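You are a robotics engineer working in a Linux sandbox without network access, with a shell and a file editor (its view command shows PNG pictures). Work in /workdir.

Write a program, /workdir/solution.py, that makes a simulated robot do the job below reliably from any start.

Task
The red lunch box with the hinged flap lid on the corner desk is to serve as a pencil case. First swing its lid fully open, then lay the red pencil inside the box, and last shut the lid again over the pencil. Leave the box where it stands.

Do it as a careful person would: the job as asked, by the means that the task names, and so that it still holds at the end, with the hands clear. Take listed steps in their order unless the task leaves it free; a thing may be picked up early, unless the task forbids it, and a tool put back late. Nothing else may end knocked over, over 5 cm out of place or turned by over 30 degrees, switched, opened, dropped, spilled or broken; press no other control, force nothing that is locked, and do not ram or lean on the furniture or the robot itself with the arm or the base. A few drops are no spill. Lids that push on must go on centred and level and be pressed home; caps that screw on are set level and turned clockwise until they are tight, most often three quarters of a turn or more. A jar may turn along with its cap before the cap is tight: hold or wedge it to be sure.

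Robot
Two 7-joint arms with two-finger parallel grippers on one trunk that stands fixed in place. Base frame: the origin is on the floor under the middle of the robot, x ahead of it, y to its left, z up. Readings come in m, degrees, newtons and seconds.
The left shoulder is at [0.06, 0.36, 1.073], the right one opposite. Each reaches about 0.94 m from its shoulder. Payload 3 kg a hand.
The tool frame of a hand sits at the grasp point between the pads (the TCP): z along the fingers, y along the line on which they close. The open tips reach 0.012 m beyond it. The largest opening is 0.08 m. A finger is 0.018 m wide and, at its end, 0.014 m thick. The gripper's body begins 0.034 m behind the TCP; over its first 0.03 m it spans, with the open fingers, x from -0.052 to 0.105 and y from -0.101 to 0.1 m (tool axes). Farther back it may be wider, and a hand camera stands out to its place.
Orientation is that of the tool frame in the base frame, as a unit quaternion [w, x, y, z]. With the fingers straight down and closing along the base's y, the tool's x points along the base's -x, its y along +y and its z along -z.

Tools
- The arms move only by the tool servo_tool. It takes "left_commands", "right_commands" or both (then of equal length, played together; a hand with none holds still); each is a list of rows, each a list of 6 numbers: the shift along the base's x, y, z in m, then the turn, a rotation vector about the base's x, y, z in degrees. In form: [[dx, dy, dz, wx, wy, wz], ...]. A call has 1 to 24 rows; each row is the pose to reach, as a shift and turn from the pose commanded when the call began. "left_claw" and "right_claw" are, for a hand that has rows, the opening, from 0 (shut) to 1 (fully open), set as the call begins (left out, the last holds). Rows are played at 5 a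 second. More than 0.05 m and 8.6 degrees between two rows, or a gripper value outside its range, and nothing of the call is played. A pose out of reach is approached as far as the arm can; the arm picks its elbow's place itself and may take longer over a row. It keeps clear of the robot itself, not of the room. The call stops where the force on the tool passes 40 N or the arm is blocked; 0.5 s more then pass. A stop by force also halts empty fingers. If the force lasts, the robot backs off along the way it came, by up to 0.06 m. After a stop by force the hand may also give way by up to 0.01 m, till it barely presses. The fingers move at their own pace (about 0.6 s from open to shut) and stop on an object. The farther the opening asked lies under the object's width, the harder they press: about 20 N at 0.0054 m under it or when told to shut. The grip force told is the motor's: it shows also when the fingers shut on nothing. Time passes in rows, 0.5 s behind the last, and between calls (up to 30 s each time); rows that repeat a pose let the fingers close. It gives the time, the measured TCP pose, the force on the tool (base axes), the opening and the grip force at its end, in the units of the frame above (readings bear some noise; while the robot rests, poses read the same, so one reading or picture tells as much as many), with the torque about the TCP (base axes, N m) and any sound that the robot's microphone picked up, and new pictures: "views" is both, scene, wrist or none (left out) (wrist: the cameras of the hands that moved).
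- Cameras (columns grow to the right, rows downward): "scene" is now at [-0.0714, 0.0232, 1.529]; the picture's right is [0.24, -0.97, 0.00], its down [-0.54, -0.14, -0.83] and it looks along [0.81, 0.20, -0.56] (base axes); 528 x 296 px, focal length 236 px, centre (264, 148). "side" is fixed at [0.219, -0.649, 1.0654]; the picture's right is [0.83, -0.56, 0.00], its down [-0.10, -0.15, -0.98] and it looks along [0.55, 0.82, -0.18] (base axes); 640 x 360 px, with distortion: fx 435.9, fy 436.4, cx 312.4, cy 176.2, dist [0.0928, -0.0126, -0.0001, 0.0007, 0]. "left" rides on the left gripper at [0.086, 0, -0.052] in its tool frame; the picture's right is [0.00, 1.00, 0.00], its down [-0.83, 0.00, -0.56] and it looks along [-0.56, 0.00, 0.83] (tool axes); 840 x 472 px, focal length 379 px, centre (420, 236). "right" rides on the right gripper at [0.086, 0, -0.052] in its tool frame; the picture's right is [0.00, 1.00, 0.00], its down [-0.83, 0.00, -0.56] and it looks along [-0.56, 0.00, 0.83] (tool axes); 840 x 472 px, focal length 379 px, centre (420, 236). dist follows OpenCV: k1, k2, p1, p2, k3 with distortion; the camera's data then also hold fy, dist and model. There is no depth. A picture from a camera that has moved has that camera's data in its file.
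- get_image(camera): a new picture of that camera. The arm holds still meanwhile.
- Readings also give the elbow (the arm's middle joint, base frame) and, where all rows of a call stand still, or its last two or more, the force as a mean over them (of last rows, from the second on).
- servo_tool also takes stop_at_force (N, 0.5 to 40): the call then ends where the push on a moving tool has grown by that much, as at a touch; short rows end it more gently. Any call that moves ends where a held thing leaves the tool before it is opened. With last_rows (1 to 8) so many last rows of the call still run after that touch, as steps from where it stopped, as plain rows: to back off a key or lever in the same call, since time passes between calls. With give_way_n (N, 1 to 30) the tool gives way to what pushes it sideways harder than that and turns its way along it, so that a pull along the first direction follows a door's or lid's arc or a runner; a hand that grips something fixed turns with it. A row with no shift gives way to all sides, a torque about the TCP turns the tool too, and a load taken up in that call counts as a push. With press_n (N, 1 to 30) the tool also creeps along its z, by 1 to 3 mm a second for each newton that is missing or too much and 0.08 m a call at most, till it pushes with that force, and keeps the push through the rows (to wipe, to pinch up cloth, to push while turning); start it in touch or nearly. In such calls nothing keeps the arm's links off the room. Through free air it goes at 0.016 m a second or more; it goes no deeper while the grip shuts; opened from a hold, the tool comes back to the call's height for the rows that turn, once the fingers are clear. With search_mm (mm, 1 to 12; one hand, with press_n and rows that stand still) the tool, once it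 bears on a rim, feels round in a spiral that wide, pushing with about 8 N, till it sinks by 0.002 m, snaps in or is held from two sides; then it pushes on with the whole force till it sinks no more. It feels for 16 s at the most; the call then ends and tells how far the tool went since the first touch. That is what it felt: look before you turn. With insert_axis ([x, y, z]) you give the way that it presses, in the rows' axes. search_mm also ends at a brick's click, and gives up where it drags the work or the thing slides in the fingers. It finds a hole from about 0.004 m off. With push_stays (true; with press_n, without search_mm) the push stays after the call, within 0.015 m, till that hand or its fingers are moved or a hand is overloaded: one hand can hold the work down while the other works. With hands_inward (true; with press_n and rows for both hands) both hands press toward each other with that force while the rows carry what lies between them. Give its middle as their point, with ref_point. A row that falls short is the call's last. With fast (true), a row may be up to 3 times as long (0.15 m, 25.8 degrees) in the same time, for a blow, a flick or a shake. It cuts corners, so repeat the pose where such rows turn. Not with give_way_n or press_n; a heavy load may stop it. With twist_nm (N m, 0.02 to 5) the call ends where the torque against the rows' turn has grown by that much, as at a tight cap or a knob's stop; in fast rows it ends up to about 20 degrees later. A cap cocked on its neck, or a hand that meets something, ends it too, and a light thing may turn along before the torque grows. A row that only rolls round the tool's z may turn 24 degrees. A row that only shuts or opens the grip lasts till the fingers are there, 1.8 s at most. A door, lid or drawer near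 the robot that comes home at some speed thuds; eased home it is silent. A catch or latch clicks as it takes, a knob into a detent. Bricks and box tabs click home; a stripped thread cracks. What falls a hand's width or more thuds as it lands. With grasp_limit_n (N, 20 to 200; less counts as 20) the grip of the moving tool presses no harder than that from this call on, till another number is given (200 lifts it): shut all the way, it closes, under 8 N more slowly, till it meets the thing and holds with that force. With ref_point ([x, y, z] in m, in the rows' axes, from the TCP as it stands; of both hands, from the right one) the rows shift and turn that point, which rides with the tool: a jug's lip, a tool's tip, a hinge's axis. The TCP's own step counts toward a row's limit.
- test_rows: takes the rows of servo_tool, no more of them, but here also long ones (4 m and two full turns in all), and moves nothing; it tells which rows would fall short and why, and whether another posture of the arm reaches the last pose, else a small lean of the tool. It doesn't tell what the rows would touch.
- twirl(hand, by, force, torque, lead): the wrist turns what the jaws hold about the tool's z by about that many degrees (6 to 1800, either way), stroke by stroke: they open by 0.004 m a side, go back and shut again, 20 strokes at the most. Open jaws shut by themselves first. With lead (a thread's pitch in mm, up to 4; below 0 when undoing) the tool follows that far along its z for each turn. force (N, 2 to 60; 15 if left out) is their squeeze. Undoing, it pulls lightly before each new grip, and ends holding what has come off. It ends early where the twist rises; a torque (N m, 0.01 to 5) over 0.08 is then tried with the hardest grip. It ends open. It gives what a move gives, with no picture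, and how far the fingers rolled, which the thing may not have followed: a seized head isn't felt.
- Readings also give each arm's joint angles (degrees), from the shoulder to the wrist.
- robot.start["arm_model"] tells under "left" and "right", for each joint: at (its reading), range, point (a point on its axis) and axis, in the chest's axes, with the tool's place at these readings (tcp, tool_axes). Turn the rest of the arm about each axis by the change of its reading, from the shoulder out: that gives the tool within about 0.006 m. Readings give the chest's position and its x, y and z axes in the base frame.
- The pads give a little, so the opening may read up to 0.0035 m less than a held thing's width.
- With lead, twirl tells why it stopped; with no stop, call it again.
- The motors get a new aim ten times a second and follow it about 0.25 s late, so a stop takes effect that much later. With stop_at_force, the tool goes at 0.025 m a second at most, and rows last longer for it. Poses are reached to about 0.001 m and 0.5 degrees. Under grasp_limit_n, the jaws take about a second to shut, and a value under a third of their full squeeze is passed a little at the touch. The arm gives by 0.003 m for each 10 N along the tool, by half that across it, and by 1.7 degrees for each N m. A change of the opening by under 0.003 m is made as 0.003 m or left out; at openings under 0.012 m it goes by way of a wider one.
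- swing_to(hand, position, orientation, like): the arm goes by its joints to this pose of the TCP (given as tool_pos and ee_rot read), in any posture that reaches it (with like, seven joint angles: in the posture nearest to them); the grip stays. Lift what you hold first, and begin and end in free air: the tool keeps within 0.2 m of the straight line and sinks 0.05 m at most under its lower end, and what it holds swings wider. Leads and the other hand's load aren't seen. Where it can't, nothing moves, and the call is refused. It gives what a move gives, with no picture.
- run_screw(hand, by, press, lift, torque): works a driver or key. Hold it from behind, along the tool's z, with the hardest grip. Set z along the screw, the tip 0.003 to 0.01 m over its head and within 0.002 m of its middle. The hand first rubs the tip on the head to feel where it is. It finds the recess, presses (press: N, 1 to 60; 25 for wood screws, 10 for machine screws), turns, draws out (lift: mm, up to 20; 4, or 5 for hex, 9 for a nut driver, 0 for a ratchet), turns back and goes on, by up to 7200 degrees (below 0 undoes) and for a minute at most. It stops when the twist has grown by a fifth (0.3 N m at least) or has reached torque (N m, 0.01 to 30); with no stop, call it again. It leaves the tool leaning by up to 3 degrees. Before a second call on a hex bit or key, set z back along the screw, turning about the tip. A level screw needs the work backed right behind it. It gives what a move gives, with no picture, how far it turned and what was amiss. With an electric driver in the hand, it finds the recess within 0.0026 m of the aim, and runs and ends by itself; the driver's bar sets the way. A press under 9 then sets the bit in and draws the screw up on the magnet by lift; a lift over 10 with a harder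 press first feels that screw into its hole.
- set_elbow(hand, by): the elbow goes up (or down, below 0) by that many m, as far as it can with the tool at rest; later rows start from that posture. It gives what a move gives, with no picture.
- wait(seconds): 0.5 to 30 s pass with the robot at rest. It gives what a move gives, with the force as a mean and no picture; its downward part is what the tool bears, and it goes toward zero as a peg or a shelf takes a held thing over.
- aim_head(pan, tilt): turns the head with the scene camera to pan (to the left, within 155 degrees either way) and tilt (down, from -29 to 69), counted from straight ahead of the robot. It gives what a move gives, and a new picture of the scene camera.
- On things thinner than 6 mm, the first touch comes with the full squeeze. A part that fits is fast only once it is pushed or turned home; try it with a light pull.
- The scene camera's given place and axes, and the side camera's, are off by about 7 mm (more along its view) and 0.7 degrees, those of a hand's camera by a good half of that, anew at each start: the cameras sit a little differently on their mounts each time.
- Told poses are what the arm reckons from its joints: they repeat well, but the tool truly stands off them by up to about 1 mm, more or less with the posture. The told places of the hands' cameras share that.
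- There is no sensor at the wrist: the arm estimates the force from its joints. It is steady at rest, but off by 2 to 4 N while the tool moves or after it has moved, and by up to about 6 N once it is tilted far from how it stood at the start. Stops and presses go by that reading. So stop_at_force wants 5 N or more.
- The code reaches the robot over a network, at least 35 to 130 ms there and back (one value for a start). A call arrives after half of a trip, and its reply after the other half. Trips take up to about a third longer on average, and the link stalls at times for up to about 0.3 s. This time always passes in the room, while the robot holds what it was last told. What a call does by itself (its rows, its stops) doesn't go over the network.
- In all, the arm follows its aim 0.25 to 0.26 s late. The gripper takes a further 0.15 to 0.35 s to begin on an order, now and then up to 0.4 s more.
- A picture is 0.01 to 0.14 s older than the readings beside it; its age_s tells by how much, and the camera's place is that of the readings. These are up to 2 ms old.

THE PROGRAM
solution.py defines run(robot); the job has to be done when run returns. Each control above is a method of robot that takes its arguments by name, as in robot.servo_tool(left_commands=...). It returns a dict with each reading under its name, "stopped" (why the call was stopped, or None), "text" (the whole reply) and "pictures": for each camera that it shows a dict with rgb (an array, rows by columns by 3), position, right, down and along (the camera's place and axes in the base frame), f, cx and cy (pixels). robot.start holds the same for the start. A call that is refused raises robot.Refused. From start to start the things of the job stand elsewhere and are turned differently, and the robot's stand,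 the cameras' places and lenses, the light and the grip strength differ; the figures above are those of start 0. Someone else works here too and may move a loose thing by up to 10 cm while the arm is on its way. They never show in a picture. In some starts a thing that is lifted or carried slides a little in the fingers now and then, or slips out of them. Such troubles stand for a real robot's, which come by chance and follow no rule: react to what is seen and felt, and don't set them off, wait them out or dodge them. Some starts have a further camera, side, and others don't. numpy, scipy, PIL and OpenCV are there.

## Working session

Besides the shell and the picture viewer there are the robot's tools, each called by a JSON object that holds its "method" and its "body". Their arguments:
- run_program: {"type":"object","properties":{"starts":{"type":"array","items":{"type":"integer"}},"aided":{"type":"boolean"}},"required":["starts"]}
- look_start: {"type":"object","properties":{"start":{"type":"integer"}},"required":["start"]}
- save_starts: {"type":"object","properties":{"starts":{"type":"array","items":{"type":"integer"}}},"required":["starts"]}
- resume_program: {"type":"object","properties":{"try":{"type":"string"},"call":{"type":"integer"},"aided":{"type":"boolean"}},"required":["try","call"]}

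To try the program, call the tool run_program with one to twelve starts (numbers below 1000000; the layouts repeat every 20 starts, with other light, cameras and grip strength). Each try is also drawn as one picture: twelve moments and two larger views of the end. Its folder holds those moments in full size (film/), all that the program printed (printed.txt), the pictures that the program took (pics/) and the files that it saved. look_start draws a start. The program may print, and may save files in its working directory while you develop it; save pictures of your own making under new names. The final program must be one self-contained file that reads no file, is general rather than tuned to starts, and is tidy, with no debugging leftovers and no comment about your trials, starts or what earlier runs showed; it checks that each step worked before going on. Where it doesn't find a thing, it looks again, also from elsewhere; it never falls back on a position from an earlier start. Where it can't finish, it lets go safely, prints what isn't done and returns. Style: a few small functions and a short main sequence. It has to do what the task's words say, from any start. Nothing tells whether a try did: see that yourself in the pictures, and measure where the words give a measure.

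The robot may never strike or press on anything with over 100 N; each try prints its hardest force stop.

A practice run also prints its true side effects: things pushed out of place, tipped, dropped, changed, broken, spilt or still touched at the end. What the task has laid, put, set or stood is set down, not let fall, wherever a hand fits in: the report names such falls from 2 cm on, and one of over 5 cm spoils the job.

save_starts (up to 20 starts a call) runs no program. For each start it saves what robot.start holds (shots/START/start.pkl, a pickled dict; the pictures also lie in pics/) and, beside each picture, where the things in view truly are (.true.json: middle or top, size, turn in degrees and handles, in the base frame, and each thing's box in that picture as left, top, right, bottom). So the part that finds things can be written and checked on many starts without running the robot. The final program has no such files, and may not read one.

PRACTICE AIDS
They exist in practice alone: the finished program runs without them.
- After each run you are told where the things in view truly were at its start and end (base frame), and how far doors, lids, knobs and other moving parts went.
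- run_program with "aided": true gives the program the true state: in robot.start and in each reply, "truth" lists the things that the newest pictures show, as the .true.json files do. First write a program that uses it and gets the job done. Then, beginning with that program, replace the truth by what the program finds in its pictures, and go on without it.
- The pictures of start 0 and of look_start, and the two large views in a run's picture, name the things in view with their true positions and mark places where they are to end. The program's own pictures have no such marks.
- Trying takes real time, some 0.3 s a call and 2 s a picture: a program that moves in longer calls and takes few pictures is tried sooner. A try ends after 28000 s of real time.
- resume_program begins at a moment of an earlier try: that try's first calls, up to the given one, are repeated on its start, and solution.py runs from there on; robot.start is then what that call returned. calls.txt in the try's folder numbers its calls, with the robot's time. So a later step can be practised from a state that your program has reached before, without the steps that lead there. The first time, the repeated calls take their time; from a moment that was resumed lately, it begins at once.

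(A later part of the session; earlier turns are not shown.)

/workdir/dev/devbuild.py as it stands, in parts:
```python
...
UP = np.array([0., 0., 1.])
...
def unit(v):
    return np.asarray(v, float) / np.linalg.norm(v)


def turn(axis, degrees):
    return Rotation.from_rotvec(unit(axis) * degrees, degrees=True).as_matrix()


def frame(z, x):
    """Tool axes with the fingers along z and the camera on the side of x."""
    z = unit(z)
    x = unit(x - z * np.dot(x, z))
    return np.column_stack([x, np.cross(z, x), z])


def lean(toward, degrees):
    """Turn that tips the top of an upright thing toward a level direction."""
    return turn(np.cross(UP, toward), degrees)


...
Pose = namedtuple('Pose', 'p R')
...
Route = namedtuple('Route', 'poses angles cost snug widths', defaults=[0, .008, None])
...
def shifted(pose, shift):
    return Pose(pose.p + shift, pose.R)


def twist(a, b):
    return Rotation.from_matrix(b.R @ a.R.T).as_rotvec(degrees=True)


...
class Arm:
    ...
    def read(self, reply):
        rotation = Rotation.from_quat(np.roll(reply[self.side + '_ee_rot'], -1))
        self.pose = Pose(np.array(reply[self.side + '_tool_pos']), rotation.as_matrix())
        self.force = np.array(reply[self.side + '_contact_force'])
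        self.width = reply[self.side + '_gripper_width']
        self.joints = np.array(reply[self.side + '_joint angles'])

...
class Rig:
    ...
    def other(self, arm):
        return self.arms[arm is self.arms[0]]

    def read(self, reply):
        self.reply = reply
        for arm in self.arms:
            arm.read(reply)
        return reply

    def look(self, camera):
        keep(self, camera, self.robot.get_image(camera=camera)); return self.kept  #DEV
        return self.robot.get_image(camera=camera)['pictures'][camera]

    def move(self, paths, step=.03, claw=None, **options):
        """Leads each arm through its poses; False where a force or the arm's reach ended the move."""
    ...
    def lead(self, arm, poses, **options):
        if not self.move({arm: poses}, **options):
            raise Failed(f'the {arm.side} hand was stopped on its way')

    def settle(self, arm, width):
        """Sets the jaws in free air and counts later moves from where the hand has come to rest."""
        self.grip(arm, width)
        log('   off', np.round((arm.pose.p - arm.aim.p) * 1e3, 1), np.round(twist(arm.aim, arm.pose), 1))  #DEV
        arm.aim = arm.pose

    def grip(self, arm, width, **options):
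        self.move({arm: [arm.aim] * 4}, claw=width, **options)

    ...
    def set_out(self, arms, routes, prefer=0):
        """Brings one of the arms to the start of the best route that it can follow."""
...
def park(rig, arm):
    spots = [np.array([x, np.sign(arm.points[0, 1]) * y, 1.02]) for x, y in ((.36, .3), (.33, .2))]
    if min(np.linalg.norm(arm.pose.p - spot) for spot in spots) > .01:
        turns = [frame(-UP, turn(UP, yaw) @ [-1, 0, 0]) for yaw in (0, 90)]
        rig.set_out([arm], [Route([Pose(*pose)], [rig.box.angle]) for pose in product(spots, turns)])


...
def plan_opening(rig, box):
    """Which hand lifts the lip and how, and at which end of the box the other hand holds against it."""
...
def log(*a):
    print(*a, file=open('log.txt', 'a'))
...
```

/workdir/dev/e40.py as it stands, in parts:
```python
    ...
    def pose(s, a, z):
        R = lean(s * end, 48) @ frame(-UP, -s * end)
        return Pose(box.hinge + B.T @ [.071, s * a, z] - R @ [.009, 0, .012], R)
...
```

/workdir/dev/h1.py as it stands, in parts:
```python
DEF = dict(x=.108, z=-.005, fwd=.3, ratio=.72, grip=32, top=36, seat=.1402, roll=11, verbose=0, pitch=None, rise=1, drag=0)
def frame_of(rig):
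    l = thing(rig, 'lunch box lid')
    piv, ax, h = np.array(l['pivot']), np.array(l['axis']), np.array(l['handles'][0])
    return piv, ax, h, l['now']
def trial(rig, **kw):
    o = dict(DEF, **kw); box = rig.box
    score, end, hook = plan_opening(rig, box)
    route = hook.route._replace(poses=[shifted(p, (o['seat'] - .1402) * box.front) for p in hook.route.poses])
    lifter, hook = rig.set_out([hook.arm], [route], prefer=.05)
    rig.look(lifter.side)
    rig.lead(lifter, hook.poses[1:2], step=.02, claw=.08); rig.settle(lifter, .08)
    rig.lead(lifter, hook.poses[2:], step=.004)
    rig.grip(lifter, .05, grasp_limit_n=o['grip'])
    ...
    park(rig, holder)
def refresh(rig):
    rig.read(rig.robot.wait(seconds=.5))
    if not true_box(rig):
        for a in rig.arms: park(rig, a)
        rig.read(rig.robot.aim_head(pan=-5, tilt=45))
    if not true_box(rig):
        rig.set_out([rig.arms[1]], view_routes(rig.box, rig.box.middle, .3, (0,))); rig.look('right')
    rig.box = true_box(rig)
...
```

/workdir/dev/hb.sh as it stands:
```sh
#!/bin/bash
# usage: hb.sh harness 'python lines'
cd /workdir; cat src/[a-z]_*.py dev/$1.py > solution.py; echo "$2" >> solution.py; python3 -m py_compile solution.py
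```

```bash
cd /workdir; python3 - <<'EOF'
s=open('dev/h1.py').read()
head,tail=s[:s.index('def trial')],s[s.index('def refresh'):]
head=head.replace(head.split('\n')[0],"DEF = dict(x=.102, z=-.003, fwd=.15, N=28, grip=32, seat=.1402, verbose=1, pad=0, drag=.0012, down=.001, unroll=0, slants=None, steps=13, top=37.5, yaw=0)")
body='''
def brace2(box, end, o, outward, spin, rearward):
    camera = end * np.sin(np.radians(spin)) - box.front * np.cos(np.radians(spin))
    R = lean(-box.front, rearward) @ lean(end, outward) @ frame(-UP, camera)
    ys = (.04 * np.sign(end @ R[:, 1]),) if o['pad'] else (-.014, .014)
    corner = min(([x, y, .012] for x in (-.009, .009) for y in ys), key=lambda c: (end + .1 * UP) @ (R @ c))
    p = box.hinge + o['x'] * box.front + .104 * end + o['z'] * UP - R @ corner
    poses = [Pose(p + .07 * end + .06 * UP, R), Pose(p + .02 * end, R), Pose(p, R)]
    return Route(poses, (0, 0, 0), abs(rearward) * 2e-4, widths=(corner, (outward, spin, rearward)))
def trial(rig, **kw):
    o = dict(DEF, **kw); box = rig.box
    score, end, hook = plan_opening(rig, box)
    route = hook.route._replace(poses=[shifted(p, (o['seat'] - .1402) * box.front) for p in hook.route.poses])
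    lifter, hook = rig.set_out([hook.arm], [route], prefer=.05)
    rig.look(lifter.side)
    rig.lead(lifter, hook.poses[1:2], step=.02, claw=.08); rig.settle(lifter, .08)
    rig.lead(lifter, hook.poses[2:], step=.004)
    rig.grip(lifter, .05, grasp_limit_n=o['grip'])
    slants = o['slants'] or [(34, spin, rearward) for spin in (10, 30, 50) for rearward in (-10, 0, 7)] + [(42, 52, 0), (40, 32, 9)]
    holder, brace = rig.set_out([rig.other(lifter)], [brace2(box, end, o, *s) for s in slants])
    corner, slant = brace.widths
    B = np.array([box.front, end, UP])
    rig.lead(holder, brace.poses[1:2], step=.02, claw=.08 * o['pad']); rig.settle(holder, .08 * o['pad'])
    idle = {arm: arm.force for arm in rig.arms}; T0 = {a: np.array(rig.reply[a.side + '_wrist_torque']) for a in rig.arms}
    log('TRIAL', kw, 'head', round(box.pose[2]), lifter.side, slant, 'hook', np.round(B @ hook.poses[2].R[:, 2], 2), round(box.front @ hook.poses[2].R[:, 0]), 'idle', B @ idle[holder] // .5 / 2, B @ idle[lifter] // .5 / 2)
    rig.move({holder: brace.poses[2:]}, step=.004)
    seat, axis, most, lifted = lifter.aim, np.cross(UP, end), 0, 0
    best = 0; start = holder.pose
    for k in range(o['steps']):
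        hold, pull = holder.force - idle[holder], lifter.force - idle[lifter]
        before, lifted, most = lifted, lifter.pose.p[2] - seat.p[2], max(most, -pull[2])
        piv, ax, h, now = frame_of(rig); ax = ax * np.sign(ax @ end)
        c = holder.pose.p + holder.pose.R @ corner
        fr = unit(h - piv - ax * ((h - piv) @ ax)); up = np.cross(fr, ax); up *= np.sign(up[2]); t = np.radians(2.6 + now); C = np.array([fr * np.cos(t) - up * np.sin(t), ax, up * np.cos(t) + fr * np.sin(t)])
        if o['verbose']:
            log('   H', np.round(B @ hold), 'L', np.round(B @ pull), 'T', np.round(B @ (rig.reply[lifter.side + '_wrist_torque'] - T0[lifter]), 1),
                'c', np.round(C @ (c - piv) * 1e3), 'piv', np.round(B @ (piv - box.hinge) * 1e3), 'ax', np.round(np.degrees(B @ ax)[[0, 2]], 1), 'pit', round(np.degrees(C[0, 2]), 1),
                'w', round(lifter.width * 1e3, 1), 'up', round(lifted * 1e3), 'dn', round((start.p[2] - holder.pose.p[2]) * 1e3), now)
        if lifter.width < .052 or lifted > .005 and (lifted - before > .0037 or -pull[2] < .3 * most):
            break
        best = max(best, hold[2])
        peak = max(np.linalg.norm(holder.force), np.linalg.norm(lifter.force))
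        load = (hold - pull)[:2] / 2
        size = min(9 * (k + 1), o['N'], load @ end[:2] + o['top'] - peak)
        push = np.r_[np.clip((size * (end - o['fwd'] * box.front)[:2] - load) * 5e-4, -.004, .004), 0]
        sunk = start.p[2] - holder.pose.p[2]
        down = np.clip(min(.0007 * k, .006) - sunk, -.001, min(.003, max(0, (size * .85 - hold[2]) * 4e-4))) * (k > 0)
        rise = np.clip(min(.001 + .0006 * k, .011) - lifted, -.002, .003)
        spin = twist(seat, lifter.pose)
        upright = turn(axis, -spin @ axis - o['unroll'] * min(k / 6, 1)) @ turn(UP, -o['yaw'] * spin[2]) @ lifter.aim.R
        drag = o['drag'] * (k > 3) * box.front
        goals = {holder: [shifted(holder.aim, drag - push - down * UP)], lifter: [Pose(lifter.aim.p + drag + push + rise * UP, upright)]}
        if not rig.move(goals, step=.0012) and k:
            break
    now = frame_of(rig)[3]
    log('RESULT', kw, 'OK' if now > 1 else 'no', 'V', round(best), 'L', round(most), 'k', k, now)
    rest = Pose(np.r_[lifter.pose.p[:2], min(lifter.pose.p[2], hook.poses[2].p[2] + .006)], hook.poses[2].R)
    rig.move({holder: [shifted(holder.pose, .002 * end)], lifter: [rest]}, step=.003)
    rig.move({holder: [shifted(holder.aim, .025 * end + .005 * UP), brace.poses[0]]})
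    rig.grip(lifter, .08)
    rig.move({lifter: [shifted(rest, .02 * box.front), hook.poses[0]]}, step=.02)
    park(rig, holder)
'''
open('dev/h3.py','w').write(head+body+tail)
EOF
bash dev/hb.sh h3 'GOAL=None; P=[(42,30,0),(42,30,9),(46,36,0),(40,15,9),(40,15,18)]; TESTS=[dict(pad=1, slants=P, z=-.005), dict(pad=1, slants=P, z=-.005, unroll=3), dict(), dict(unroll=3)]'
```

```text
  File "solution.py", line 1045
    DEF = dict(x=.102, z=-.003, fwd=.15, N=28, grip=32, seat=.1402, verbose=1, pad=0, drag=.0012, down=.001, unroll=0, slants=None, steps=13, top=37.5, yaw=0)DDEF = dict(x=.102, z=-.003, fwd=.15, N=28, grip=32, seat=.1402, verbose=1, pad=0, drag=.0012, down=.001, unroll=0, slants=None, steps=13, top=37.5, yaw=0)EDEF = dict(x=.102, z=-.003, fwd=.15, N=28, grip=32, seat=.1402, verbose=1, pad=0, drag=.0012, down=.001, unroll=0, slants=None, steps=13, top=37.5, yaw=0)FDEF = dict(x=.102, z=-.003, fwd=.15, N=28, grip=32, seat=.1402, verbose=1, pad=0, drag=.0012, down=.001, unroll=0, slants=None, steps=13, top=37.5, yaw=0) DEF = dict(x=.102, z=-.003, fwd=.15, N=28, grip=32, seat=.1402, verbose=1, pad=0, drag=.0012, down=.001, unroll=0, slants=None, steps=13, top=37.5, yaw=0)=DEF = dict(x=.102, z=-.003, fwd=.15, N=28, grip=32, seat=.1402, verbose=1, pad=0, drag=.0012, down=.001, unroll=0, slants=None, steps=13, top=37.5, yaw=0) DEF = dict(x=.102, z=-.003, fwd=.15, N=28, grip=32, seat=.1402, verbose=1, pad=0, drag=.0012, down=.001, unroll=0, slants=None, steps=13, top=37.5, yaw=0)dDEF = dict(x=.102, z=-.003, fwd=.15, N=28, grip=32, seat=.1402, verbose=1, pad=0, drag=.0012, down=.001, unroll=0, slants=None, steps=13, top=37.5, yaw=0)iDEF = dict(x=.102, z=-.003, fwd=.15, N=28, grip=32, seat=.1402, verbose=1, pad=0, drag=.0012, down=.001, unroll=0, slants=None, steps=13,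 top=37.5, yaw=0)cDEF = dict(x=.102, z=-.003, fwd=.15, N=28, grip=32, seat=.1402, verbose=1, pad=0, drag=.0012, down=.001, unroll=0, slants=None, steps=13, top=37.5, yaw=0)tDEF = dict(x=.102, z=-.003, fwd=.15, N=28, grip=32, seat=.1402, verbose=1, pad=0, drag=.0012, down=.001, unroll=0, slants=None, steps=13, top=37.5, yaw=0)(DEF = dict(x=.102, z=-.003, fwd=.15, N=28, grip=32, seat=.1402, verbose=1, pad=0, drag=.0012, down=.001, unroll=0, slants=None, steps=13, top=37.5, yaw=0)xDEF = dict(x=.102, z=-.003, fwd=.15, N=28, grip=32, seat=.1402, verbose=1, pad=0, drag=.0012, down=.001, unroll=0, slants=None, steps=13, top=37.5, yaw=0)=DEF = dict(x=.102, z=-.003, fwd=.15, N=28, grip=32, seat=.1402, verbose=1, pad=0, drag=.0012, down=.001, unroll=0, slants=None, steps=13, top=37.5, yaw=0).DEF = dict(x=.102, z=-.003, fwd=.15, N=28, grip=32, seat=.1402, verbose=1, pad=0, drag=.0012, down=.001, unroll=0, slants=None, steps=13, top=37.5, yaw=0)1DEF = dict(x=.102, z=-.003, fwd=.15, N=28, grip=32, seat=.1402, verbose=1, pad=0, drag=.0012, down=.001, unroll=0, slants=None, steps=13, top=37.5, yaw=0)0DEF = dict(x=.102, z=-.003, fwd=.15, N=28, grip=32, seat=.1402, verbose=1, pad=0, drag=.0012, down=.001, unroll=0, slants=None, steps=13, top=37.5, yaw=0)8DEF = dict(x=.102, z=-.003, fwd=.15, N=28, grip=32, seat=.1402, verbose=1, pad=0, drag=.0012, down=.001, unroll=0, slants=None, steps=13, top=37.5, yaw=0),DEF = dict(x=.102, z=-.003, fwd=.15, N=28, grip=32, seat=.1402, verbose=1, pad=0, drag=.0012, down=.001, unroll=0, slants=None, steps=13, top=37.5, yaw=0) DEF = dict(x=.102, z=-.003, fwd=.15, N=28, grip=32, seat=.1402, verbose=1, pad=0, drag=.0012, down=.001, unroll=0, slants=None, steps=13, top=37.5, yaw=0)zDEF = dict(x=.102, z=-.003, fwd=.15, N=28, grip=32, seat=.1402, verbose=1, pad=0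, drag=.0012, down=.001, unroll=0, slants=None, steps=13, top=37.5, yaw=0)=DEF = dict(x=.102, z=-.003, fwd=.15, N=28, grip=32, seat=.1402, verbose=1, pad=0, drag=.0012, down=.001, unroll=0, slants=None, steps=13, top=37.5, yaw=0)-DEF = dict(x=.102, z=-.003, fwd=.15, N=28, grip=32, seat=.1402, verbose=1, pad=0, drag=.0012, down=.001, unroll=0, slants=None, steps=13, top=37.5, yaw=0).DEF = dict(x=.102, z=-.003, fwd=.15, N=28, grip=32, seat=.1402, verbose=1, pad=0, drag=.0012, down=.001, unroll=0, slants=None, steps=13, top=37.5, yaw=0)0DEF = dict(x=.102, z=-.003, fwd=.15, N=28, grip=32, seat=.1402, verbose=1, pad=0, drag=.0012, down=.001, unroll=0, slants=None, steps=13, top=37.5, yaw=0)0DEF = dict(x=.102, z=-.003, fwd=.15, N=28, grip=32, seat=.1402, verbose=1, pad=0, drag=.0012, down=.001, unroll=0, slants=None, steps=13, top=37.5, yaw=0)5DEF = dict(x=.102, z=-.003, fwd=.15, N=28, grip=32, seat=.1402, verbose=1, pad=0, drag=.0012, down=.001, unroll=0, slants=None, steps=13, top=37.5, yaw=0),DEF = dict(x=.102, z=-.003, fwd=.15, N=28, grip=32, seat=.1402, verbose=1, pad=0, drag=.0012, down=.001, unroll=0, slants=None, steps=13, top=37.5, yaw=0) DEF = dict(x=.102, z=-.003, fwd=.15, N=28, grip=32, seat=.1402, verbose=1, pad=0, drag=.0012, down=.001, unroll=0, slants=None, steps=13, top=37.5, yaw=0)fDEF = dict(x=.102, z=-.003, fwd=.15, N=28, grip=32, seat=.1402, verbose=1, pad=0, drag=.0012, down=.001, unroll=0, slants=None, steps=13, top=37.5, yaw=0)wDEF = dict(x=.102, z=-.003, fwd=.15, N=28, grip=32, seat=.1402, verbose=1, pad=0, drag=.0012, down=.001, unroll=0, slants=None, steps=13, top=37.5, yaw=0)dDEF = dict(x=.102, z=-.003, fwd=.15, N=28, grip=32, seat=.1402, verbose=1, pad=0, drag=.0012, down=.001, unroll=0, slants=None, steps=13, top=37.5, yaw=0)=DEF = dict(x=.102, z=-.003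, fwd=.15, N=28, grip=32, seat=.1402, verbose=1, pad=0, drag=.0012, down=.001, unroll=0, slants=None, steps=13, top=37.5, yaw=0).DEF = dict(x=.102, z=-.003, fwd=.15, N=28, grip=32, seat=.1402, verbose=1, pad=0, drag=.0012, down=.001, unroll=0, slants=None, steps=13, top=37.5, yaw=0)3DEF = dict(x=.102, z=-.003, fwd=.15, N=28, grip=32, seat=.1402, verbose=1, pad=0, drag=.0012, down=.001, unroll=0, slants=None, steps=13, top=37.5, yaw=0),DEF = dict(x=.102, z=-.003, fwd=.15, N=28, grip=32, seat=.1402, verbose=1, pad=0, drag=.0012, down=.001, unroll=0, slants=None, steps=13, top=37.5, yaw=0) DEF = dict(x=.102, z=-.003, fwd=.15, N=28, grip=32, seat=.1402, verbose=1, pad=0, drag=.0012, down=.001, unroll=0, slants=None, steps=13, top=37.5, yaw=0)rDEF = dict(x=.102, z=-.003, fwd=.15, N=28, grip=32, seat=.1402, verbose=1, pad=0, drag=.0012, down=.001, unroll=0, slants=None, steps=13, top=37.5, yaw=0)aDEF = dict(x=.102, z=-.003, fwd=.15, N=28, grip=32, seat=.1402, verbose=1, pad=0, drag=.0012, down=.001, unroll=0, slants=None, steps=13, top=37.5, yaw=0)tDEF = dict(x=.102, z=-.003, fwd=.15, N=28, grip=32, seat=.1402, verbose=1, pad=0, drag=.0012, down=.001, unroll=0, slants=None, steps=13, top=37.5, yaw=0)iDEF = dict(x=.102, z=-.003, fwd=.15, N=28, grip=32, seat=.1402, verbose=1, pad=0, drag=.0012, down=.001, unroll=0, slants=None, steps=13, top=37.5, yaw=0)oDEF = dict(x=.102, z=-.003, fwd=.15, N=28, grip=32, seat=.1402, verbose=1, pad=0, drag=.0012, down=.001, unroll=0, slants=None, steps=13, top=37.5, yaw=0)=DEF = dict(x=.102, z=-.003, fwd=.15, N=28, grip=32, seat=.1402, verbose=1, pad=0, drag=.0012, down=.001, unroll=0, slants=None, steps=13, top=37.5, yaw=0).DEF = dict(x=.102, z=-.003, fwd=.15, N=28, grip=32, seat=.1402, verbose=1, pad=0, drag=.0012, down=.001, unroll=0, slants=None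, steps=13, top=37.5, yaw=0)7DEF = dict(x=.102, z=-.003, fwd=.15, N=28, grip=32, seat=.1402, verbose=1, pad=0, drag=.0012, down=.001, unroll=0, slants=None, steps=13, top=37.5, yaw=0)2DEF = dict(x=.102, z=-.003, fwd=.15, N=28, grip=32, seat=.1402, verbose=1, pad=0, drag=.0012, down=.001, unroll=0, slants=None, steps=13, top=37.5, yaw=0),DEF = dict(x=.102, z=-.003, fwd=.15, N=28, grip=32, seat=.1402, verbose=1, pad=0, drag=.0012, down=.001, unroll=0, slants=None, steps=13, top=37.5, yaw=0) DEF = dict(x=.102, z=-.003, fwd=.15, N=28, grip=32, seat=.1402, verbose=1, pad=0, drag=.0012, down=.001, unroll=0, slants=None, steps=13, top=37.5, yaw=0)gDEF = dict(x=.102, z=-.003, fwd=.15, N=28, grip=32, seat=.1402, verbose=1, pad=0, drag=.0012, down=.001, unroll=0, slants=None, steps=13, top=37.5, yaw=0)rDEF = dict(x=.102, z=-.003, fwd=.15, N=28, grip=32, seat=.1402, verbose=1, pad=0, drag=.0012, down=.001, unroll=0, slants=None, steps=13, top=37.5, yaw=0)iDEF = dict(x=.102, z=-.003, fwd=.15, N=28, grip=32, seat=.1402, verbose=1, pad=0, drag=.0012, down=.001, unroll=0, slants=None, steps=13, top=37.5, yaw=0)pDEF = dict(x=.102, z=-.003, fwd=.15, N=28, grip=32, seat=.1402, verbose=1, pad=0, drag=.0012, down=.001, unroll=0, slants=None, steps=13, top=37.5, yaw=0)=DEF = dict(x=.102, z=-.003, fwd=.15, N=28, grip=32, seat=.1402, verbose=1, pad=0, drag=.0012, down=.001, unroll=0, slants=None, steps=13, top=37.5, yaw=0)3DEF = dict(x=.102, z=-.003, fwd=.15, N=28, grip=32, seat=.1402, verbose=1, pad=0, drag=.0012, down=.001, unroll=0, slants=None, steps=13, top=37.5, yaw=0)2DEF = dict(x=.102, z=-.003, fwd=.15, N=28, grip=32, seat=.1402, verbose=1, pad=0, drag=.0012, down=.001, unroll=0, slants=None, steps=13, top=37.5, yaw=0),DEF = dict(x=.102, z=-.003, fwd=.15, N=28, grip=32, seat=.1402, verbose=1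, pad=0, drag=.0012, down=.001, unroll=0, slants=None, steps=13, top=37.5, yaw=0) DEF = dict(x=.102, z=-.003, fwd=.15, N=28, grip=32, seat=.1402, verbose=1, pad=0, drag=.0012, down=.001, unroll=0, slants=None, steps=13, top=37.5, yaw=0)tDEF = dict(x=.102, z=-.003, fwd=.15, N=28, grip=32, seat=.1402, verbose=1, pad=0, drag=.0012, down=.001, unroll=0, slants=None, steps=13, top=37.5, yaw=0)oDEF = dict(x=.102, z=-.003, fwd=.15, N=28, grip=32, seat=.1402, verbose=1, pad=0, drag=.0012, down=.001, unroll=0, slants=None, steps=13, top=37.5, yaw=0)pDEF = dict(x=.102, z=-.003, fwd=.15, N=28, grip=32, seat=.1402, verbose=1, pad=0, drag=.0012, down=.001, unroll=0, slants=None, steps=13, top=37.5, yaw=0)=DEF = dict(x=.102, z=-.003, fwd=.15, N=28, grip=32, seat=.1402, verbose=1, pad=0, drag=.0012, down=.001, unroll=0, slants=None, steps=13, top=37.5, yaw=0)3DEF = dict(x=.102, z=-.003, fwd=.15, N=28, grip=32, seat=.1402, verbose=1, pad=0, drag=.0012, down=.001, unroll=0, slants=None, steps=13, top=37.5, yaw=0)6DEF = dict(x=.102, z=-.003, fwd=.15, N=28, grip=32, seat=.1402, verbose=1, pad=0, drag=.0012, down=.001, unroll=0, slants=None, steps=13, top=37.5, yaw=0),DEF = dict(x=.102, z=-.003, fwd=.15, N=28, grip=32, seat=.1402, verbose=1, pad=0, drag=.0012, down=.001, unroll=0, slants=None, steps=13, top=37.5, yaw=0) DEF = dict(x=.102, z=-.003, fwd=.15, N=28, grip=32, seat=.1402, verbose=1, pad=0, drag=.0012, down=.001, unroll=0, slants=None, steps=13, top=37.5, yaw=0)sDEF = dict(x=.102, z=-.003, fwd=.15, N=28, grip=32, seat=.1402, verbose=1, pad=0, drag=.0012, down=.001, unroll=0, slants=None, steps=13, top=37.5, yaw=0)eDEF = dict(x=.102, z=-.003, fwd=.15, N=28, grip=32, seat=.1402, verbose=1, pad=0, drag=.0012, down=.001, unroll=0, slants=None, steps=13, top=37.5, yaw=0)aDEF = dict(x=.102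, z=-.003, fwd=.15, N=28, grip=32, seat=.1402, verbose=1, pad=0, drag=.0012, down=.001, unroll=0, slants=None, steps=13, top=37.5, yaw=0)tDEF = dict(x=.102, z=-.003, fwd=.15, N=28, grip=32, seat=.1402, verbose=1, pad=0, drag=.0012, down=.001, unroll=0, slants=None, steps=13, top=37.5, yaw=0)=DEF = dict(x=.102, z=-.003, fwd=.15, N=28, grip=32, seat=.1402, verbose=1, pad=0, drag=.0012, down=.001, unroll=0, slants=None, steps=13, top=37.5, yaw=0).DEF = dict(x=.102, z=-.003, fwd=.15, N=28, grip=32, seat=.1402, verbose=1, pad=0, drag=.0012, down=.001, unroll=0, slants=None, steps=13, top=37.5, yaw=0)1DEF = dict(x=.102, z=-.003, fwd=.15, N=28, grip=32, seat=.1402, verbose=1, pad=0, drag=.0012, down=.001, unroll=0, slants=None, steps=13, top=37.5, yaw=0)4DEF = dict(x=.102, z=-.003, fwd=.15, N=28, grip=32, seat=.1402, verbose=1, pad=0, drag=.0012, down=.001, unroll=0, slants=None, steps=13, top=37.5, yaw=0)0DEF = dict(x=.102, z=-.003, fwd=.15, N=28, grip=32, seat=.1402, verbose=1, pad=0, drag=.0012, down=.001, unroll=0, slants=None, steps=13, top=37.5, yaw=0)2DEF = dict(x=.102, z=-.003, fwd=.15, N=28, grip=32, seat=.1402, verbose=1, pad=0, drag=.0012, down=.001, unroll=0, slants=None, steps=13, top=37.5, yaw=0),DEF = dict(x=.102, z=-.003, fwd=.15, N=28, grip=32, seat=.1402, verbose=1, pad=0, drag=.0012, down=.001, unroll=0, slants=None, steps=13, top=37.5, yaw=0) DEF = dict(x=.102, z=-.003, fwd=.15, N=28, grip=32, seat=.1402, verbose=1, pad=0, drag=.0012, down=.001, unroll=0, slants=None, steps=13, top=37.5, yaw=0)rDEF = dict(x=.102, z=-.003, fwd=.15, N=28, grip=32, seat=.1402, verbose=1, pad=0, drag=.0012, down=.001, unroll=0, slants=None, steps=13, top=37.5, yaw=0)oDEF = dict(x=.102, z=-.003, fwd=.15, N=28, grip=32, seat=.1402, verbose=1, pad=0, drag=.0012, down=.001, unroll=0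, slants=None, steps=13, top=37.5, yaw=0)lDEF = dict(x=.102, z=-.003, fwd=.15, N=28, grip=32, seat=.1402, verbose=1, pad=0, drag=.0012, down=.001, unroll=0, slants=None, steps=13, top=37.5, yaw=0)lDEF = dict(x=.102, z=-.003, fwd=.15, N=28, grip=32, seat=.1402, verbose=1, pad=0, drag=.0012, down=.001, unroll=0, slants=None, steps=13, top=37.5, yaw=0)=DEF = dict(x=.102, z=-.003, fwd=.15, N=28, grip=32, seat=.1402, verbose=1, pad=0, drag=.0012, down=.001, unroll=0, slants=None, steps=13, top=37.5, yaw=0)1DEF = dict(x=.102, z=-.003, fwd=.15, N=28, grip=32, seat=.1402, verbose=1, pad=0, drag=.0012, down=.001, unroll=0, slants=None, steps=13, top=37.5, yaw=0)1DEF = dict(x=.102, z=-.003, fwd=.15, N=28, grip=32, seat=.1402, verbose=1, pad=0, drag=.0012, down=.001, unroll=0, slants=None, steps=13, top=37.5, yaw=0),DEF = dict(x=.102, z=-.003, fwd=.15, N=28, grip=32, seat=.1402, verbose=1, pad=0, drag=.0012, down=.001, unroll=0, slants=None, steps=13, top=37.5, yaw=0) DEF = dict(x=.102, z=-.003, fwd=.15, N=28, grip=32, seat=.1402, verbose=1, pad=0, drag=.0012, down=.001, unroll=0, slants=None, steps=13, top=37.5, yaw=0)vDEF = dict(x=.102, z=-.003, fwd=.15, N=28, grip=32, seat=.1402, verbose=1, pad=0, drag=.0012, down=.001, unroll=0, slants=None, steps=13, top=37.5, yaw=0)eDEF = dict(x=.102, z=-.003, fwd=.15, N=28, grip=32, seat=.1402, verbose=1, pad=0, drag=.0012, down=.001, unroll=0, slants=None, steps=13, top=37.5, yaw=0)rDEF = dict(x=.102, z=-.003, fwd=.15, N=28, grip=32, seat=.1402, verbose=1, pad=0, drag=.0012, down=.001, unroll=0, slants=None, steps=13, top=37.5, yaw=0)bDEF = dict(x=.102, z=-.003, fwd=.15, N=28, grip=32, seat=.1402, verbose=1, pad=0, drag=.0012, down=.001, unroll=0, slants=None, steps=13, top=37.5, yaw=0)oDEF = dict(x=.102, z=-.003, fwd=.15, N=28, grip=32, seat=.1402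, verbose=1, pad=0, drag=.0012, down=.001, unroll=0, slants=None, steps=13, top=37.5, yaw=0)sDEF = dict(x=.102, z=-.003, fwd=.15, N=28, grip=32, seat=.1402, verbose=1, pad=0, drag=.0012, down=.001, unroll=0, slants=None, steps=13, top=37.5, yaw=0)eDEF = dict(x=.102, z=-.003, fwd=.15, N=28, grip=32, seat=.1402, verbose=1, pad=0, drag=.0012, down=.001, unroll=0, slants=None, steps=13, top=37.5, yaw=0)=DEF = dict(x=.102, z=-.003, fwd=.15, N=28, grip=32, seat=.1402, verbose=1, pad=0, drag=.0012, down=.001, unroll=0, slants=None, steps=13, top=37.5, yaw=0)0DEF = dict(x=.102, z=-.003, fwd=.15, N=28, grip=32, seat=.1402, verbose=1, pad=0, drag=.0012, down=.001, unroll=0, slants=None, steps=13, top=37.5, yaw=0),DEF = dict(x=.102, z=-.003, fwd=.15, N=28, grip=32, seat=.1402, verbose=1, pad=0, drag=.0012, down=.001, unroll=0, slants=None, steps=13, top=37.5, yaw=0) DEF = dict(x=.102, z=-.003, fwd=.15, N=28, grip=32, seat=.1402, verbose=1, pad=0, drag=.0012, down=.001, unroll=0, slants=None, steps=13, top=37.5, yaw=0)pDEF = dict(x=.102, z=-.003, fwd=.15, N=28, grip=32, seat=.1402, verbose=1, pad=0, drag=.0012, down=.001, unroll=0, slants=None, steps=13, top=37.5, yaw=0)iDEF = dict(x=.102, z=-.003, fwd=.15, N=28, grip=32, seat=.1402, verbose=1, pad=0, drag=.0012, down=.001, unroll=0, slants=None, steps=13, top=37.5, yaw=0)tDEF = dict(x=.102, z=-.003, fwd=.15, N=28, grip=32, seat=.1402, verbose=1, pad=0, drag=.0012, down=.001, unroll=0, slants=None, steps=13, top=37.5, yaw=0)cDEF = dict(x=.102, z=-.003, fwd=.15, N=28, grip=32, seat=.1402, verbose=1, pad=0, drag=.0012, down=.001, unroll=0, slants=None, steps=13, top=37.5, yaw=0)hDEF = dict(x=.102, z=-.003, fwd=.15, N=28, grip=32, seat=.1402, verbose=1, pad=0, drag=.0012, down=.001, unroll=0, slants=None, steps=13, top=37.5, yaw=0)=DEF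 = dict(x=.102, z=-.003, fwd=.15, N=28, grip=32, seat=.1402, verbose=1, pad=0, drag=.0012, down=.001, unroll=0, slants=None, steps=13, top=37.5, yaw=0)NDEF = dict(x=.102, z=-.003, fwd=.15, N=28, grip=32, seat=.1402, verbose=1, pad=0, drag=.0012, down=.001, unroll=0, slants=None, steps=13, top=37.5, yaw=0)oDEF = dict(x=.102, z=-.003, fwd=.15, N=28, grip=32, seat=.1402, verbose=1, pad=0, drag=.0012, down=.001, unroll=0, slants=None, steps=13, top=37.5, yaw=0)nDEF = dict(x=.102, z=-.003, fwd=.15, N=28, grip=32, seat=.1402, verbose=1, pad=0, drag=.0012, down=.001, unroll=0, slants=None, steps=13, top=37.5, yaw=0)eDEF = dict(x=.102, z=-.003, fwd=.15, N=28, grip=32, seat=.1402, verbose=1, pad=0, drag=.0012, down=.001, unroll=0, slants=None, steps=13, top=37.5, yaw=0),DEF = dict(x=.102, z=-.003, fwd=.15, N=28, grip=32, seat=.1402, verbose=1, pad=0, drag=.0012, down=.001, unroll=0, slants=None, steps=13, top=37.5, yaw=0) DEF = dict(x=.102, z=-.003, fwd=.15, N=28, grip=32, seat=.1402, verbose=1, pad=0, drag=.0012, down=.001, unroll=0, slants=None, steps=13, top=37.5, yaw=0)rDEF = dict(x=.102, z=-.003, fwd=.15, N=28, grip=32, seat=.1402, verbose=1, pad=0, drag=.0012, down=.001, unroll=0, slants=None, steps=13, top=37.5, yaw=0)iDEF = dict(x=.102, z=-.003, fwd=.15, N=28, grip=32, seat=.1402, verbose=1, pad=0, drag=.0012, down=.001, unroll=0, slants=None, steps=13, top=37.5, yaw=0)sDEF = dict(x=.102, z=-.003, fwd=.15, N=28, grip=32, seat=.1402, verbose=1, pad=0, drag=.0012, down=.001, unroll=0, slants=None, steps=13, top=37.5, yaw=0)eDEF = dict(x=.102, z=-.003, fwd=.15, N=28, grip=32, seat=.1402, verbose=1, pad=0, drag=.0012, down=.001, unroll=0, slants=None, steps=13, top=37.5, yaw=0)=DEF = dict(x=.102, z=-.003, fwd=.15, N=28, grip=32, seat=.1402, verbose=1, pad=0, drag=.0012, down=.001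, unroll=0, slants=None, steps=13, top=37.5, yaw=0)1DEF = dict(x=.102, z=-.003, fwd=.15, N=28, grip=32, seat=.1402, verbose=1, pad=0, drag=.0012, down=.001, unroll=0, slants=None, steps=13, top=37.5, yaw=0),DEF = dict(x=.102, z=-.003, fwd=.15, N=28, grip=32, seat=.1402, verbose=1, pad=0, drag=.0012, down=.001, unroll=0, slants=None, steps=13, top=37.5, yaw=0) DEF = dict(x=.102, z=-.003, fwd=.15, N=28, grip=32, seat=.1402, verbose=1, pad=0, drag=.0012, down=.001, unroll=0, slants=None, steps=13, top=37.5, yaw=0)dDEF = dict(x=.102, z=-.003, fwd=.15, N=28, grip=32, seat=.1402, verbose=1, pad=0, drag=.0012, down=.001, unroll=0, slants=None, steps=13, top=37.5, yaw=0)rDEF = dict(x=.102, z=-.003, fwd=.15, N=28, grip=32, seat=.1402, verbose=1, pad=0, drag=.0012, down=.001, unroll=0, slants=None, steps=13, top=37.5, yaw=0)aDEF = dict(x=.102, z=-.003, fwd=.15, N=28, grip=32, seat=.1402, verbose=1, pad=0, drag=.0012, down=.001, unroll=0, slants=None, steps=13, top=37.5, yaw=0)gDEF = dict(x=.102, z=-.003, fwd=.15, N=28, grip=32, seat=.1402, verbose=1, pad=0, drag=.0012, down=.001, unroll=0, slants=None, steps=13, top=37.5, yaw=0)=DEF = dict(x=.102, z=-.003, fwd=.15, N=28, grip=32, seat=.1402, verbose=1, pad=0, drag=.0012, down=.001, unroll=0, slants=None, steps=13, top=37.5, yaw=0)0DEF = dict(x=.102, z=-.003, fwd=.15, N=28, grip=32, seat=.1402, verbose=1, pad=0, drag=.0012, down=.001, unroll=0, slants=None, steps=13, top=37.5, yaw=0))DEF = dict(x=.102, z=-.003, fwd=.15, N=28, grip=32, seat=.1402, verbose=1, pad=0, drag=.0012, down=.001, unroll=0, slants=None, steps=13, top=37.5, yaw=0)
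                                                                                                                                                                                                                                                                                                                                                                                                                                                                                                                                                                                                                                                                                                                                                                                                                                                                                                                                                                                                                                                                                                                                                                                                                                                                                                                                                                                                                                                                                                                                                                                                                                                                                                                                                                                                                                                                                                                                                                                                                                                                                                                                                                                                                                                                                                                                                                                                                        ^
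SyntaxError: invalid decimal literal
```

{"method": "run_program", "body": {"starts": [77], "aided": true}}

```text
start 77: the program crashed; ended at 0 s after 0 calls; force stops 0; side effects: none; picture: runs/106_start77/film.png
truly, at the start (base frame, m): lunch box lid middle [0.837, -0.017, 0.797], turned to -0.0 degrees (shut 0.0, open 105.0); pencil middle [0.678, 0.291, 0.734], turned 18.0 degrees; circuit sketch middle [0.707, 0.214, 0.73], its own corners [[0.599, 0.232, 0.73], [0.681, 0.108, 0.73], [0.814, 0.196, 0.73], [0.733, 0.32, 0.73]], 100% lying open
truly, at the end (base frame, m): lunch box lid middle [0.837, -0.017, 0.797], turned to -0.0 degrees (shut 0.0, open 105.0); pencil middle [0.678, 0.291, 0.734], turned 18.0 degrees; circuit sketch middle [0.707, 0.214, 0.73], its own corners [[0.599, 0.232, 0.73], [0.681, 0.108, 0.73], [0.814, 0.196, 0.73], [0.733, 0.32, 0.73]], 100% lying open
truly, parts that move: lunch box lid turns from 0 (shut) to 105 (open) degrees: -0 at the start, -0 to -0 on the way, -0 at the end
.003, fwd=.15, N=28, grip=32, seat=.1402, verbose=1, pad=0, drag=.0012, down=.001, unroll=0, slants=None, steps=13, top=37.5, yaw=0)
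                                                                                                                                                                                                                                                                                                                                                                                                                                                                                                                                                                                                                                                                                                                                                                                                                                                                                                                                                                                                                                                                                                                                                                                                                                                                                                                                                                                                                                                                                                                                                                                                                                                                                                                                                                                                                                                                                                                                                                                                                                                                                                                                                                                                                                                                                                                                                                                                                        ^
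SyntaxError: invalid decimal literal
```

```bash
cd /workdir; cat > dev/H.sh <<'EOF'
#!/bin/bash
# usage: H.sh rundir [skip]
grep -h 'TRIAL\|RESULT\|^   H\|!!' /workdir/runs/$1/log.txt | cut -c1-165 | sed 's/\. / /g; s/\.\]/]/g; s/  */ /g' | awk -v s=${2:-3} '/TRIAL/{k=0} {k++} (k==1||k>s||/RESULT/)'
EOF
bash dev/H.sh 106_start77
```

```text
grep: /workdir/runs/106_start77/log.txt: No such file or directory
```

```bash
cd /workdir; python3 - <<'EOF'
s=open('dev/h3.py').read()
h=open('dev/h1.py').read()
fo=h[h.index('def frame_of'):h.index('def trial')]
open('dev/h3.py','w').write("\nDEF = dict(x=.102, z=-.003, fwd=.15, N=28, grip=32, seat=.1402, verbose=1, pad=0, drag=.0012, down=.001, unroll=0, slants=None, steps=13, top=37.5, yaw=0)\n"+fo+s[s.index('\ndef brace2'):])
EOF
sed -i 's/python3 -m py_compile solution.py/python3 -m py_compile solution.py 2>\&1 | cut -c1-200 | head -8/' dev/hb.sh
bash dev/hb.sh h3 'GOAL=None; P=[(42,30,0),(42,30,9),(46,36,0),(40,15,9),(40,15,18)]; TESTS=[dict(pad=1, slants=P, z=-.005), dict(pad=1, slants=P, z=-.005, unroll=3), dict(), dict(unroll=3)]'; wc dev/h3.py
```

```text
  95  799 6002 dev/h3.py
```

{"method": "run_program", "body": {"starts": [77], "aided": true}}

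```text
start 77: the program ran to its end; ended at 173 s after 124 calls; force stops 0; side effects: none; picture: runs/107_start77/film.png
truly, at the start (base frame, m): lunch box lid middle [0.837, -0.017, 0.797], turned to -0.0 degrees (shut 0.0, open 105.0); pencil middle [0.678, 0.291, 0.734], turned 18.0 degrees; circuit sketch middle [0.707, 0.214, 0.73], its own corners [[0.599, 0.232, 0.73], [0.681, 0.108, 0.73], [0.814, 0.196, 0.73], [0.733, 0.32, 0.73]], 100% lying open
truly, at the end (base frame, m): lunch box lid middle [0.83, 0.009, 0.797], turned to -0.0 degrees (shut 0.0, open 105.0); pencil middle [0.678, 0.291, 0.734], turned 18.0 degrees; lunch box middle [0.83, 0.006, 0.752], turned -167.0 degrees; timing sketch middle [0.757, -0.021, 0.73], its own corners [[0.738, -0.174, 0.73], [0.887, -0.104, 0.73], [0.776, 0.132, 0.73], [0.627, 0.061, 0.731]], 100% lying open; mug cover middle [0.965, 0.229, 0.834], turned 0.0 degrees; circuit sketch middle [0.707, 0.214, 0.73], its own corners [[0.599, 0.232, 0.73], [0.681, 0.108, 0.73], [0.814, 0.196, 0.73], [0.733, 0.32, 0.73]], 100% lying open; mug middle [0.947, 0.232, 0.773], turned 170.0 degrees; test wire middle [0.934, 0.234, 0.731]; pen middle [0.971, -0.15, 0.734], turned 0.0 degrees; memory card box middle [0.819, 0.381, 0.741], turned 20.0 degrees; coaster middle [0.819, 0.381, 0.732], turned 0.0 degrees
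truly, parts that move: lunch box lid turns from 0 (shut) to 105 (open) degrees: -0 at the start, -0 to 0.1 on the way, -0 at the end
```

```bash
cd /workdir; bash dev/H.sh 107_start77
```

```text
RESULT {'pad': 1, 'slants': [(42, 30, 0), (42, 30, 9), (46, 36, 0), (40, 15, 9), (40, 15, 18)], 'z': -0.005} failed no hand finds a way there
RESULT {'pad': 1, 'slants': [(42, 30, 0), (42, 30, 9), (46, 36, 0), (40, 15, 9), (40, 15, 18)], 'z': -0.005, 'unroll': 3} failed no hand finds a way there
TRIAL {} head 92 left (40, 32, 9) hook [-0.14 -0.19 -0.97] 1 idle [-1 2 0] [-1.5 0 -1.5]
 H [-3 17 5] L [ 4 -16 -3] T [-0.8 -0.1 0.2] c [107 100 -8] piv [ 1 -1 2] ax [-2.1 1.7] pit 0.2 w 57.3 up 1 dn 0 0.0
 H [-4 24 9] L [ 7 -24 -7] T [-1.2 -0.1 0.4] c [107 99 -8] piv [ 3 -2 1] ax [-2.7 1.1] pit 0.9 w 57.7 up 2 dn 0 0.1
 H [-4 27 8] L [ 5 -28 -9] T [-1 -0.5 0.7] c [107 98 -8] piv [ 4 -3 0] ax [-3.3 0 ] pit 1.3 w 59.9 up 2 dn 3 0.1
 H [-6 27 8] L [ 3 -28 -11] T [-1 -0.6 0.8] c [107 97 -9] piv [ 6 -3 -1] ax [-3.9 0 ] pit 2.1 w 59.9 up 4 dn 3 0.1
 H [-6 27 9] L [ 5 -29 -9] T [-0.8 -0.5 0.7] c [107 98 -9] piv [ 7 -4 0] ax [-3.9 -0.6] pit 1.7 w 59.9 up 4 dn 3 0.1
 H [-5 27 9] L [ 4 -26 -10] T [-1.1 -0.6 0.8] c [106 98 -8] piv [ 9 -4 0] ax [-3.9 -1.1] pit 1.7 w 60.3 up 4 dn 3 0.1
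 H [-6 29 11] L [ 4 -27 -8] T [-1.1 -0.5 0.8] c [106 97 -9] piv [10 -5 1] ax [-3.9 -1.7] pit 1.7 w 60.7 up 5 dn 4 0.1
 H [-6 28 13] L [ 3 -28 -9] T [-0.9 -0.5 0.8] c [107 97 -9] piv [11 -5 2] ax [-4.5 -2.3] pit 1.3 w 61.4 up 6 dn 5 0.1
 H [-7 28 13] L [ 3 -26 -10] T [-0.9 -0.4 0.8] c [106 98 -9] piv [13 -6 3] ax [-4.5 -2.3] pit 0.9 w 61.4 up 6 dn 5 0.1
 H [-6 29 13] L [ 2 -28 -10] T [-1 -0.4 0.9] c [107 98 -8] piv [14 -6 3] ax [-4.5 -2.9] pit 0.9 w 61.4 up 6 dn 6 0.1
 H [-6 29 14] L [ 4 -31 -12] T [-1 -0.4 0.8] c [107 97 -10] piv [15 -6 4] ax [-4.5 -2.9] pit 1.3 w 61.4 up 8 dn 5 0.1
RESULT {} no V 14 L 12 k 12 0.1
TRIAL {'unroll': 3} head 95 left (40, 32, 9) hook [-0.03 -0.19 -0.98] 1 idle [-2 0.5 -0.5] [0.5 0 1.5]
 H [-4 18 6] L [ 3 -20 -1] T [-0.4 -0.1 0.3] c [108 99 -12] piv [-0 -2 4] ax [-2.3 2.9] pit -0.2 w 56.6 up 1 dn 0 0.0
 H [-6 24 8] L [ 3 -27 -4] T [-0.8 -0.4 0.5] c [108 97 -12] piv [ 2 -3 3] ax [-3.4 2.3] pit 0.6 w 57.3 up 1 dn 1 0.0
 H [-6 26 9] L [ 6 -26 -9] T [-1.1 -0.2 0.5] c [108 98 -12] piv [ 2 -5 2] ax [-3.4 1.7] pit 1.0 w 58.5 up 3 dn 2 0.0
 H [-5 27 8] L [ 3 -27 -8] T [-0.9 -0.5 0.7] c [108 98 -12] piv [ 3 -6 0] ax [-4 0.6] pit 1.8 w 60.3 up 4 dn 4 0.0
 H [-5 27 7] L [ 4 -28 -8] T [-0.7 -0.5 0.6] c [108 98 -13] piv [ 5 -8 0] ax [-4.6 0.6] pit 2.2 w 60.7 up 5 dn 4 0.0
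 H [-5 27 7] L [ 3 -26 -8] T [-0.9 -0.5 0.6] c [108 98 -13] piv [ 6 -8 0] ax [-4.6 0.6] pit 2.2 w 61.1 up 5 dn 4 0.0
 H [-5 28 8] L [ 2 -29 -8] T [-0.7 -0.7 0.7] c [109 97 -12] piv [ 8 -9 -1] ax [-5.2 0 ] pit 2.5 w 61.4 up 5 dn 5 0.1
 H [-6 27 7] L [ 5 -28 -8] T [-0.6 -0.5 0.5] c [109 96 -12] piv [ 9 -8 -1] ax [-5.2 0 ] pit 2.6 w 61.8 up 6 dn 5 0.0
 H [-6 28 9] L [ 4 -29 -8] T [-0.7 -0.5 0.7] c [108 97 -13] piv [11 -9 -1] ax [-5.2 0 ] pit 2.5 w 61.8 up 5 dn 6 0.1
 H [-6 27 9] L [ 2 -28 -9] T [-0.7 -0.5 0.9] c [108 97 -13] piv [12 -9 0] ax [-5.2 -0.6] pit 2.5 w 61.8 up 6 dn 6 0.1
 H [-6 27 11] L [ 3 -28 -10] T [-0.9 -0.6 0.9] c [108 97 -12] piv [13 -9 0] ax [-5.2 -1.1] pit 2.9 w 61.8 up 8 dn 5 0.1
RESULT {'unroll': 3} no V 11 L 10 k 12 0.1
 !! stopped in row 8 (left hand): the held thing left the tool; the commanded pose is now the measured one []
```

```bash
cd /workdir; python3 - <<'EOF'
s=open('dev/h3.py').read()
s=s.replace("down = np.clip(min(.0007 * k, .006) - sunk, -.001, min(.003, max(0, (size * .85 - hold[2]) * 4e-4))) * (k > 0)",
"down = np.clip((size * o['ratio'] * min(k / 3, 1) - hold[2]) * 4e-4, -.002, min(.003, .014 - sunk))")
s=s.replace("yaw=0)","yaw=0, ratio=.8, rise=.0009)").replace("min(.001 + .0006 * k, .011)","min(.001 + o['rise'] * k, .012)")
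open('dev/h3.py','w').write(s)
EOF
bash dev/hb.sh h3 'GOAL=None; TESTS=[dict(), dict(unroll=3), dict(grip=55), dict(grip=55, unroll=3), dict(grip=45, unroll=3, fwd=.05, yaw=.3)]'
```

```text
(no output)
```

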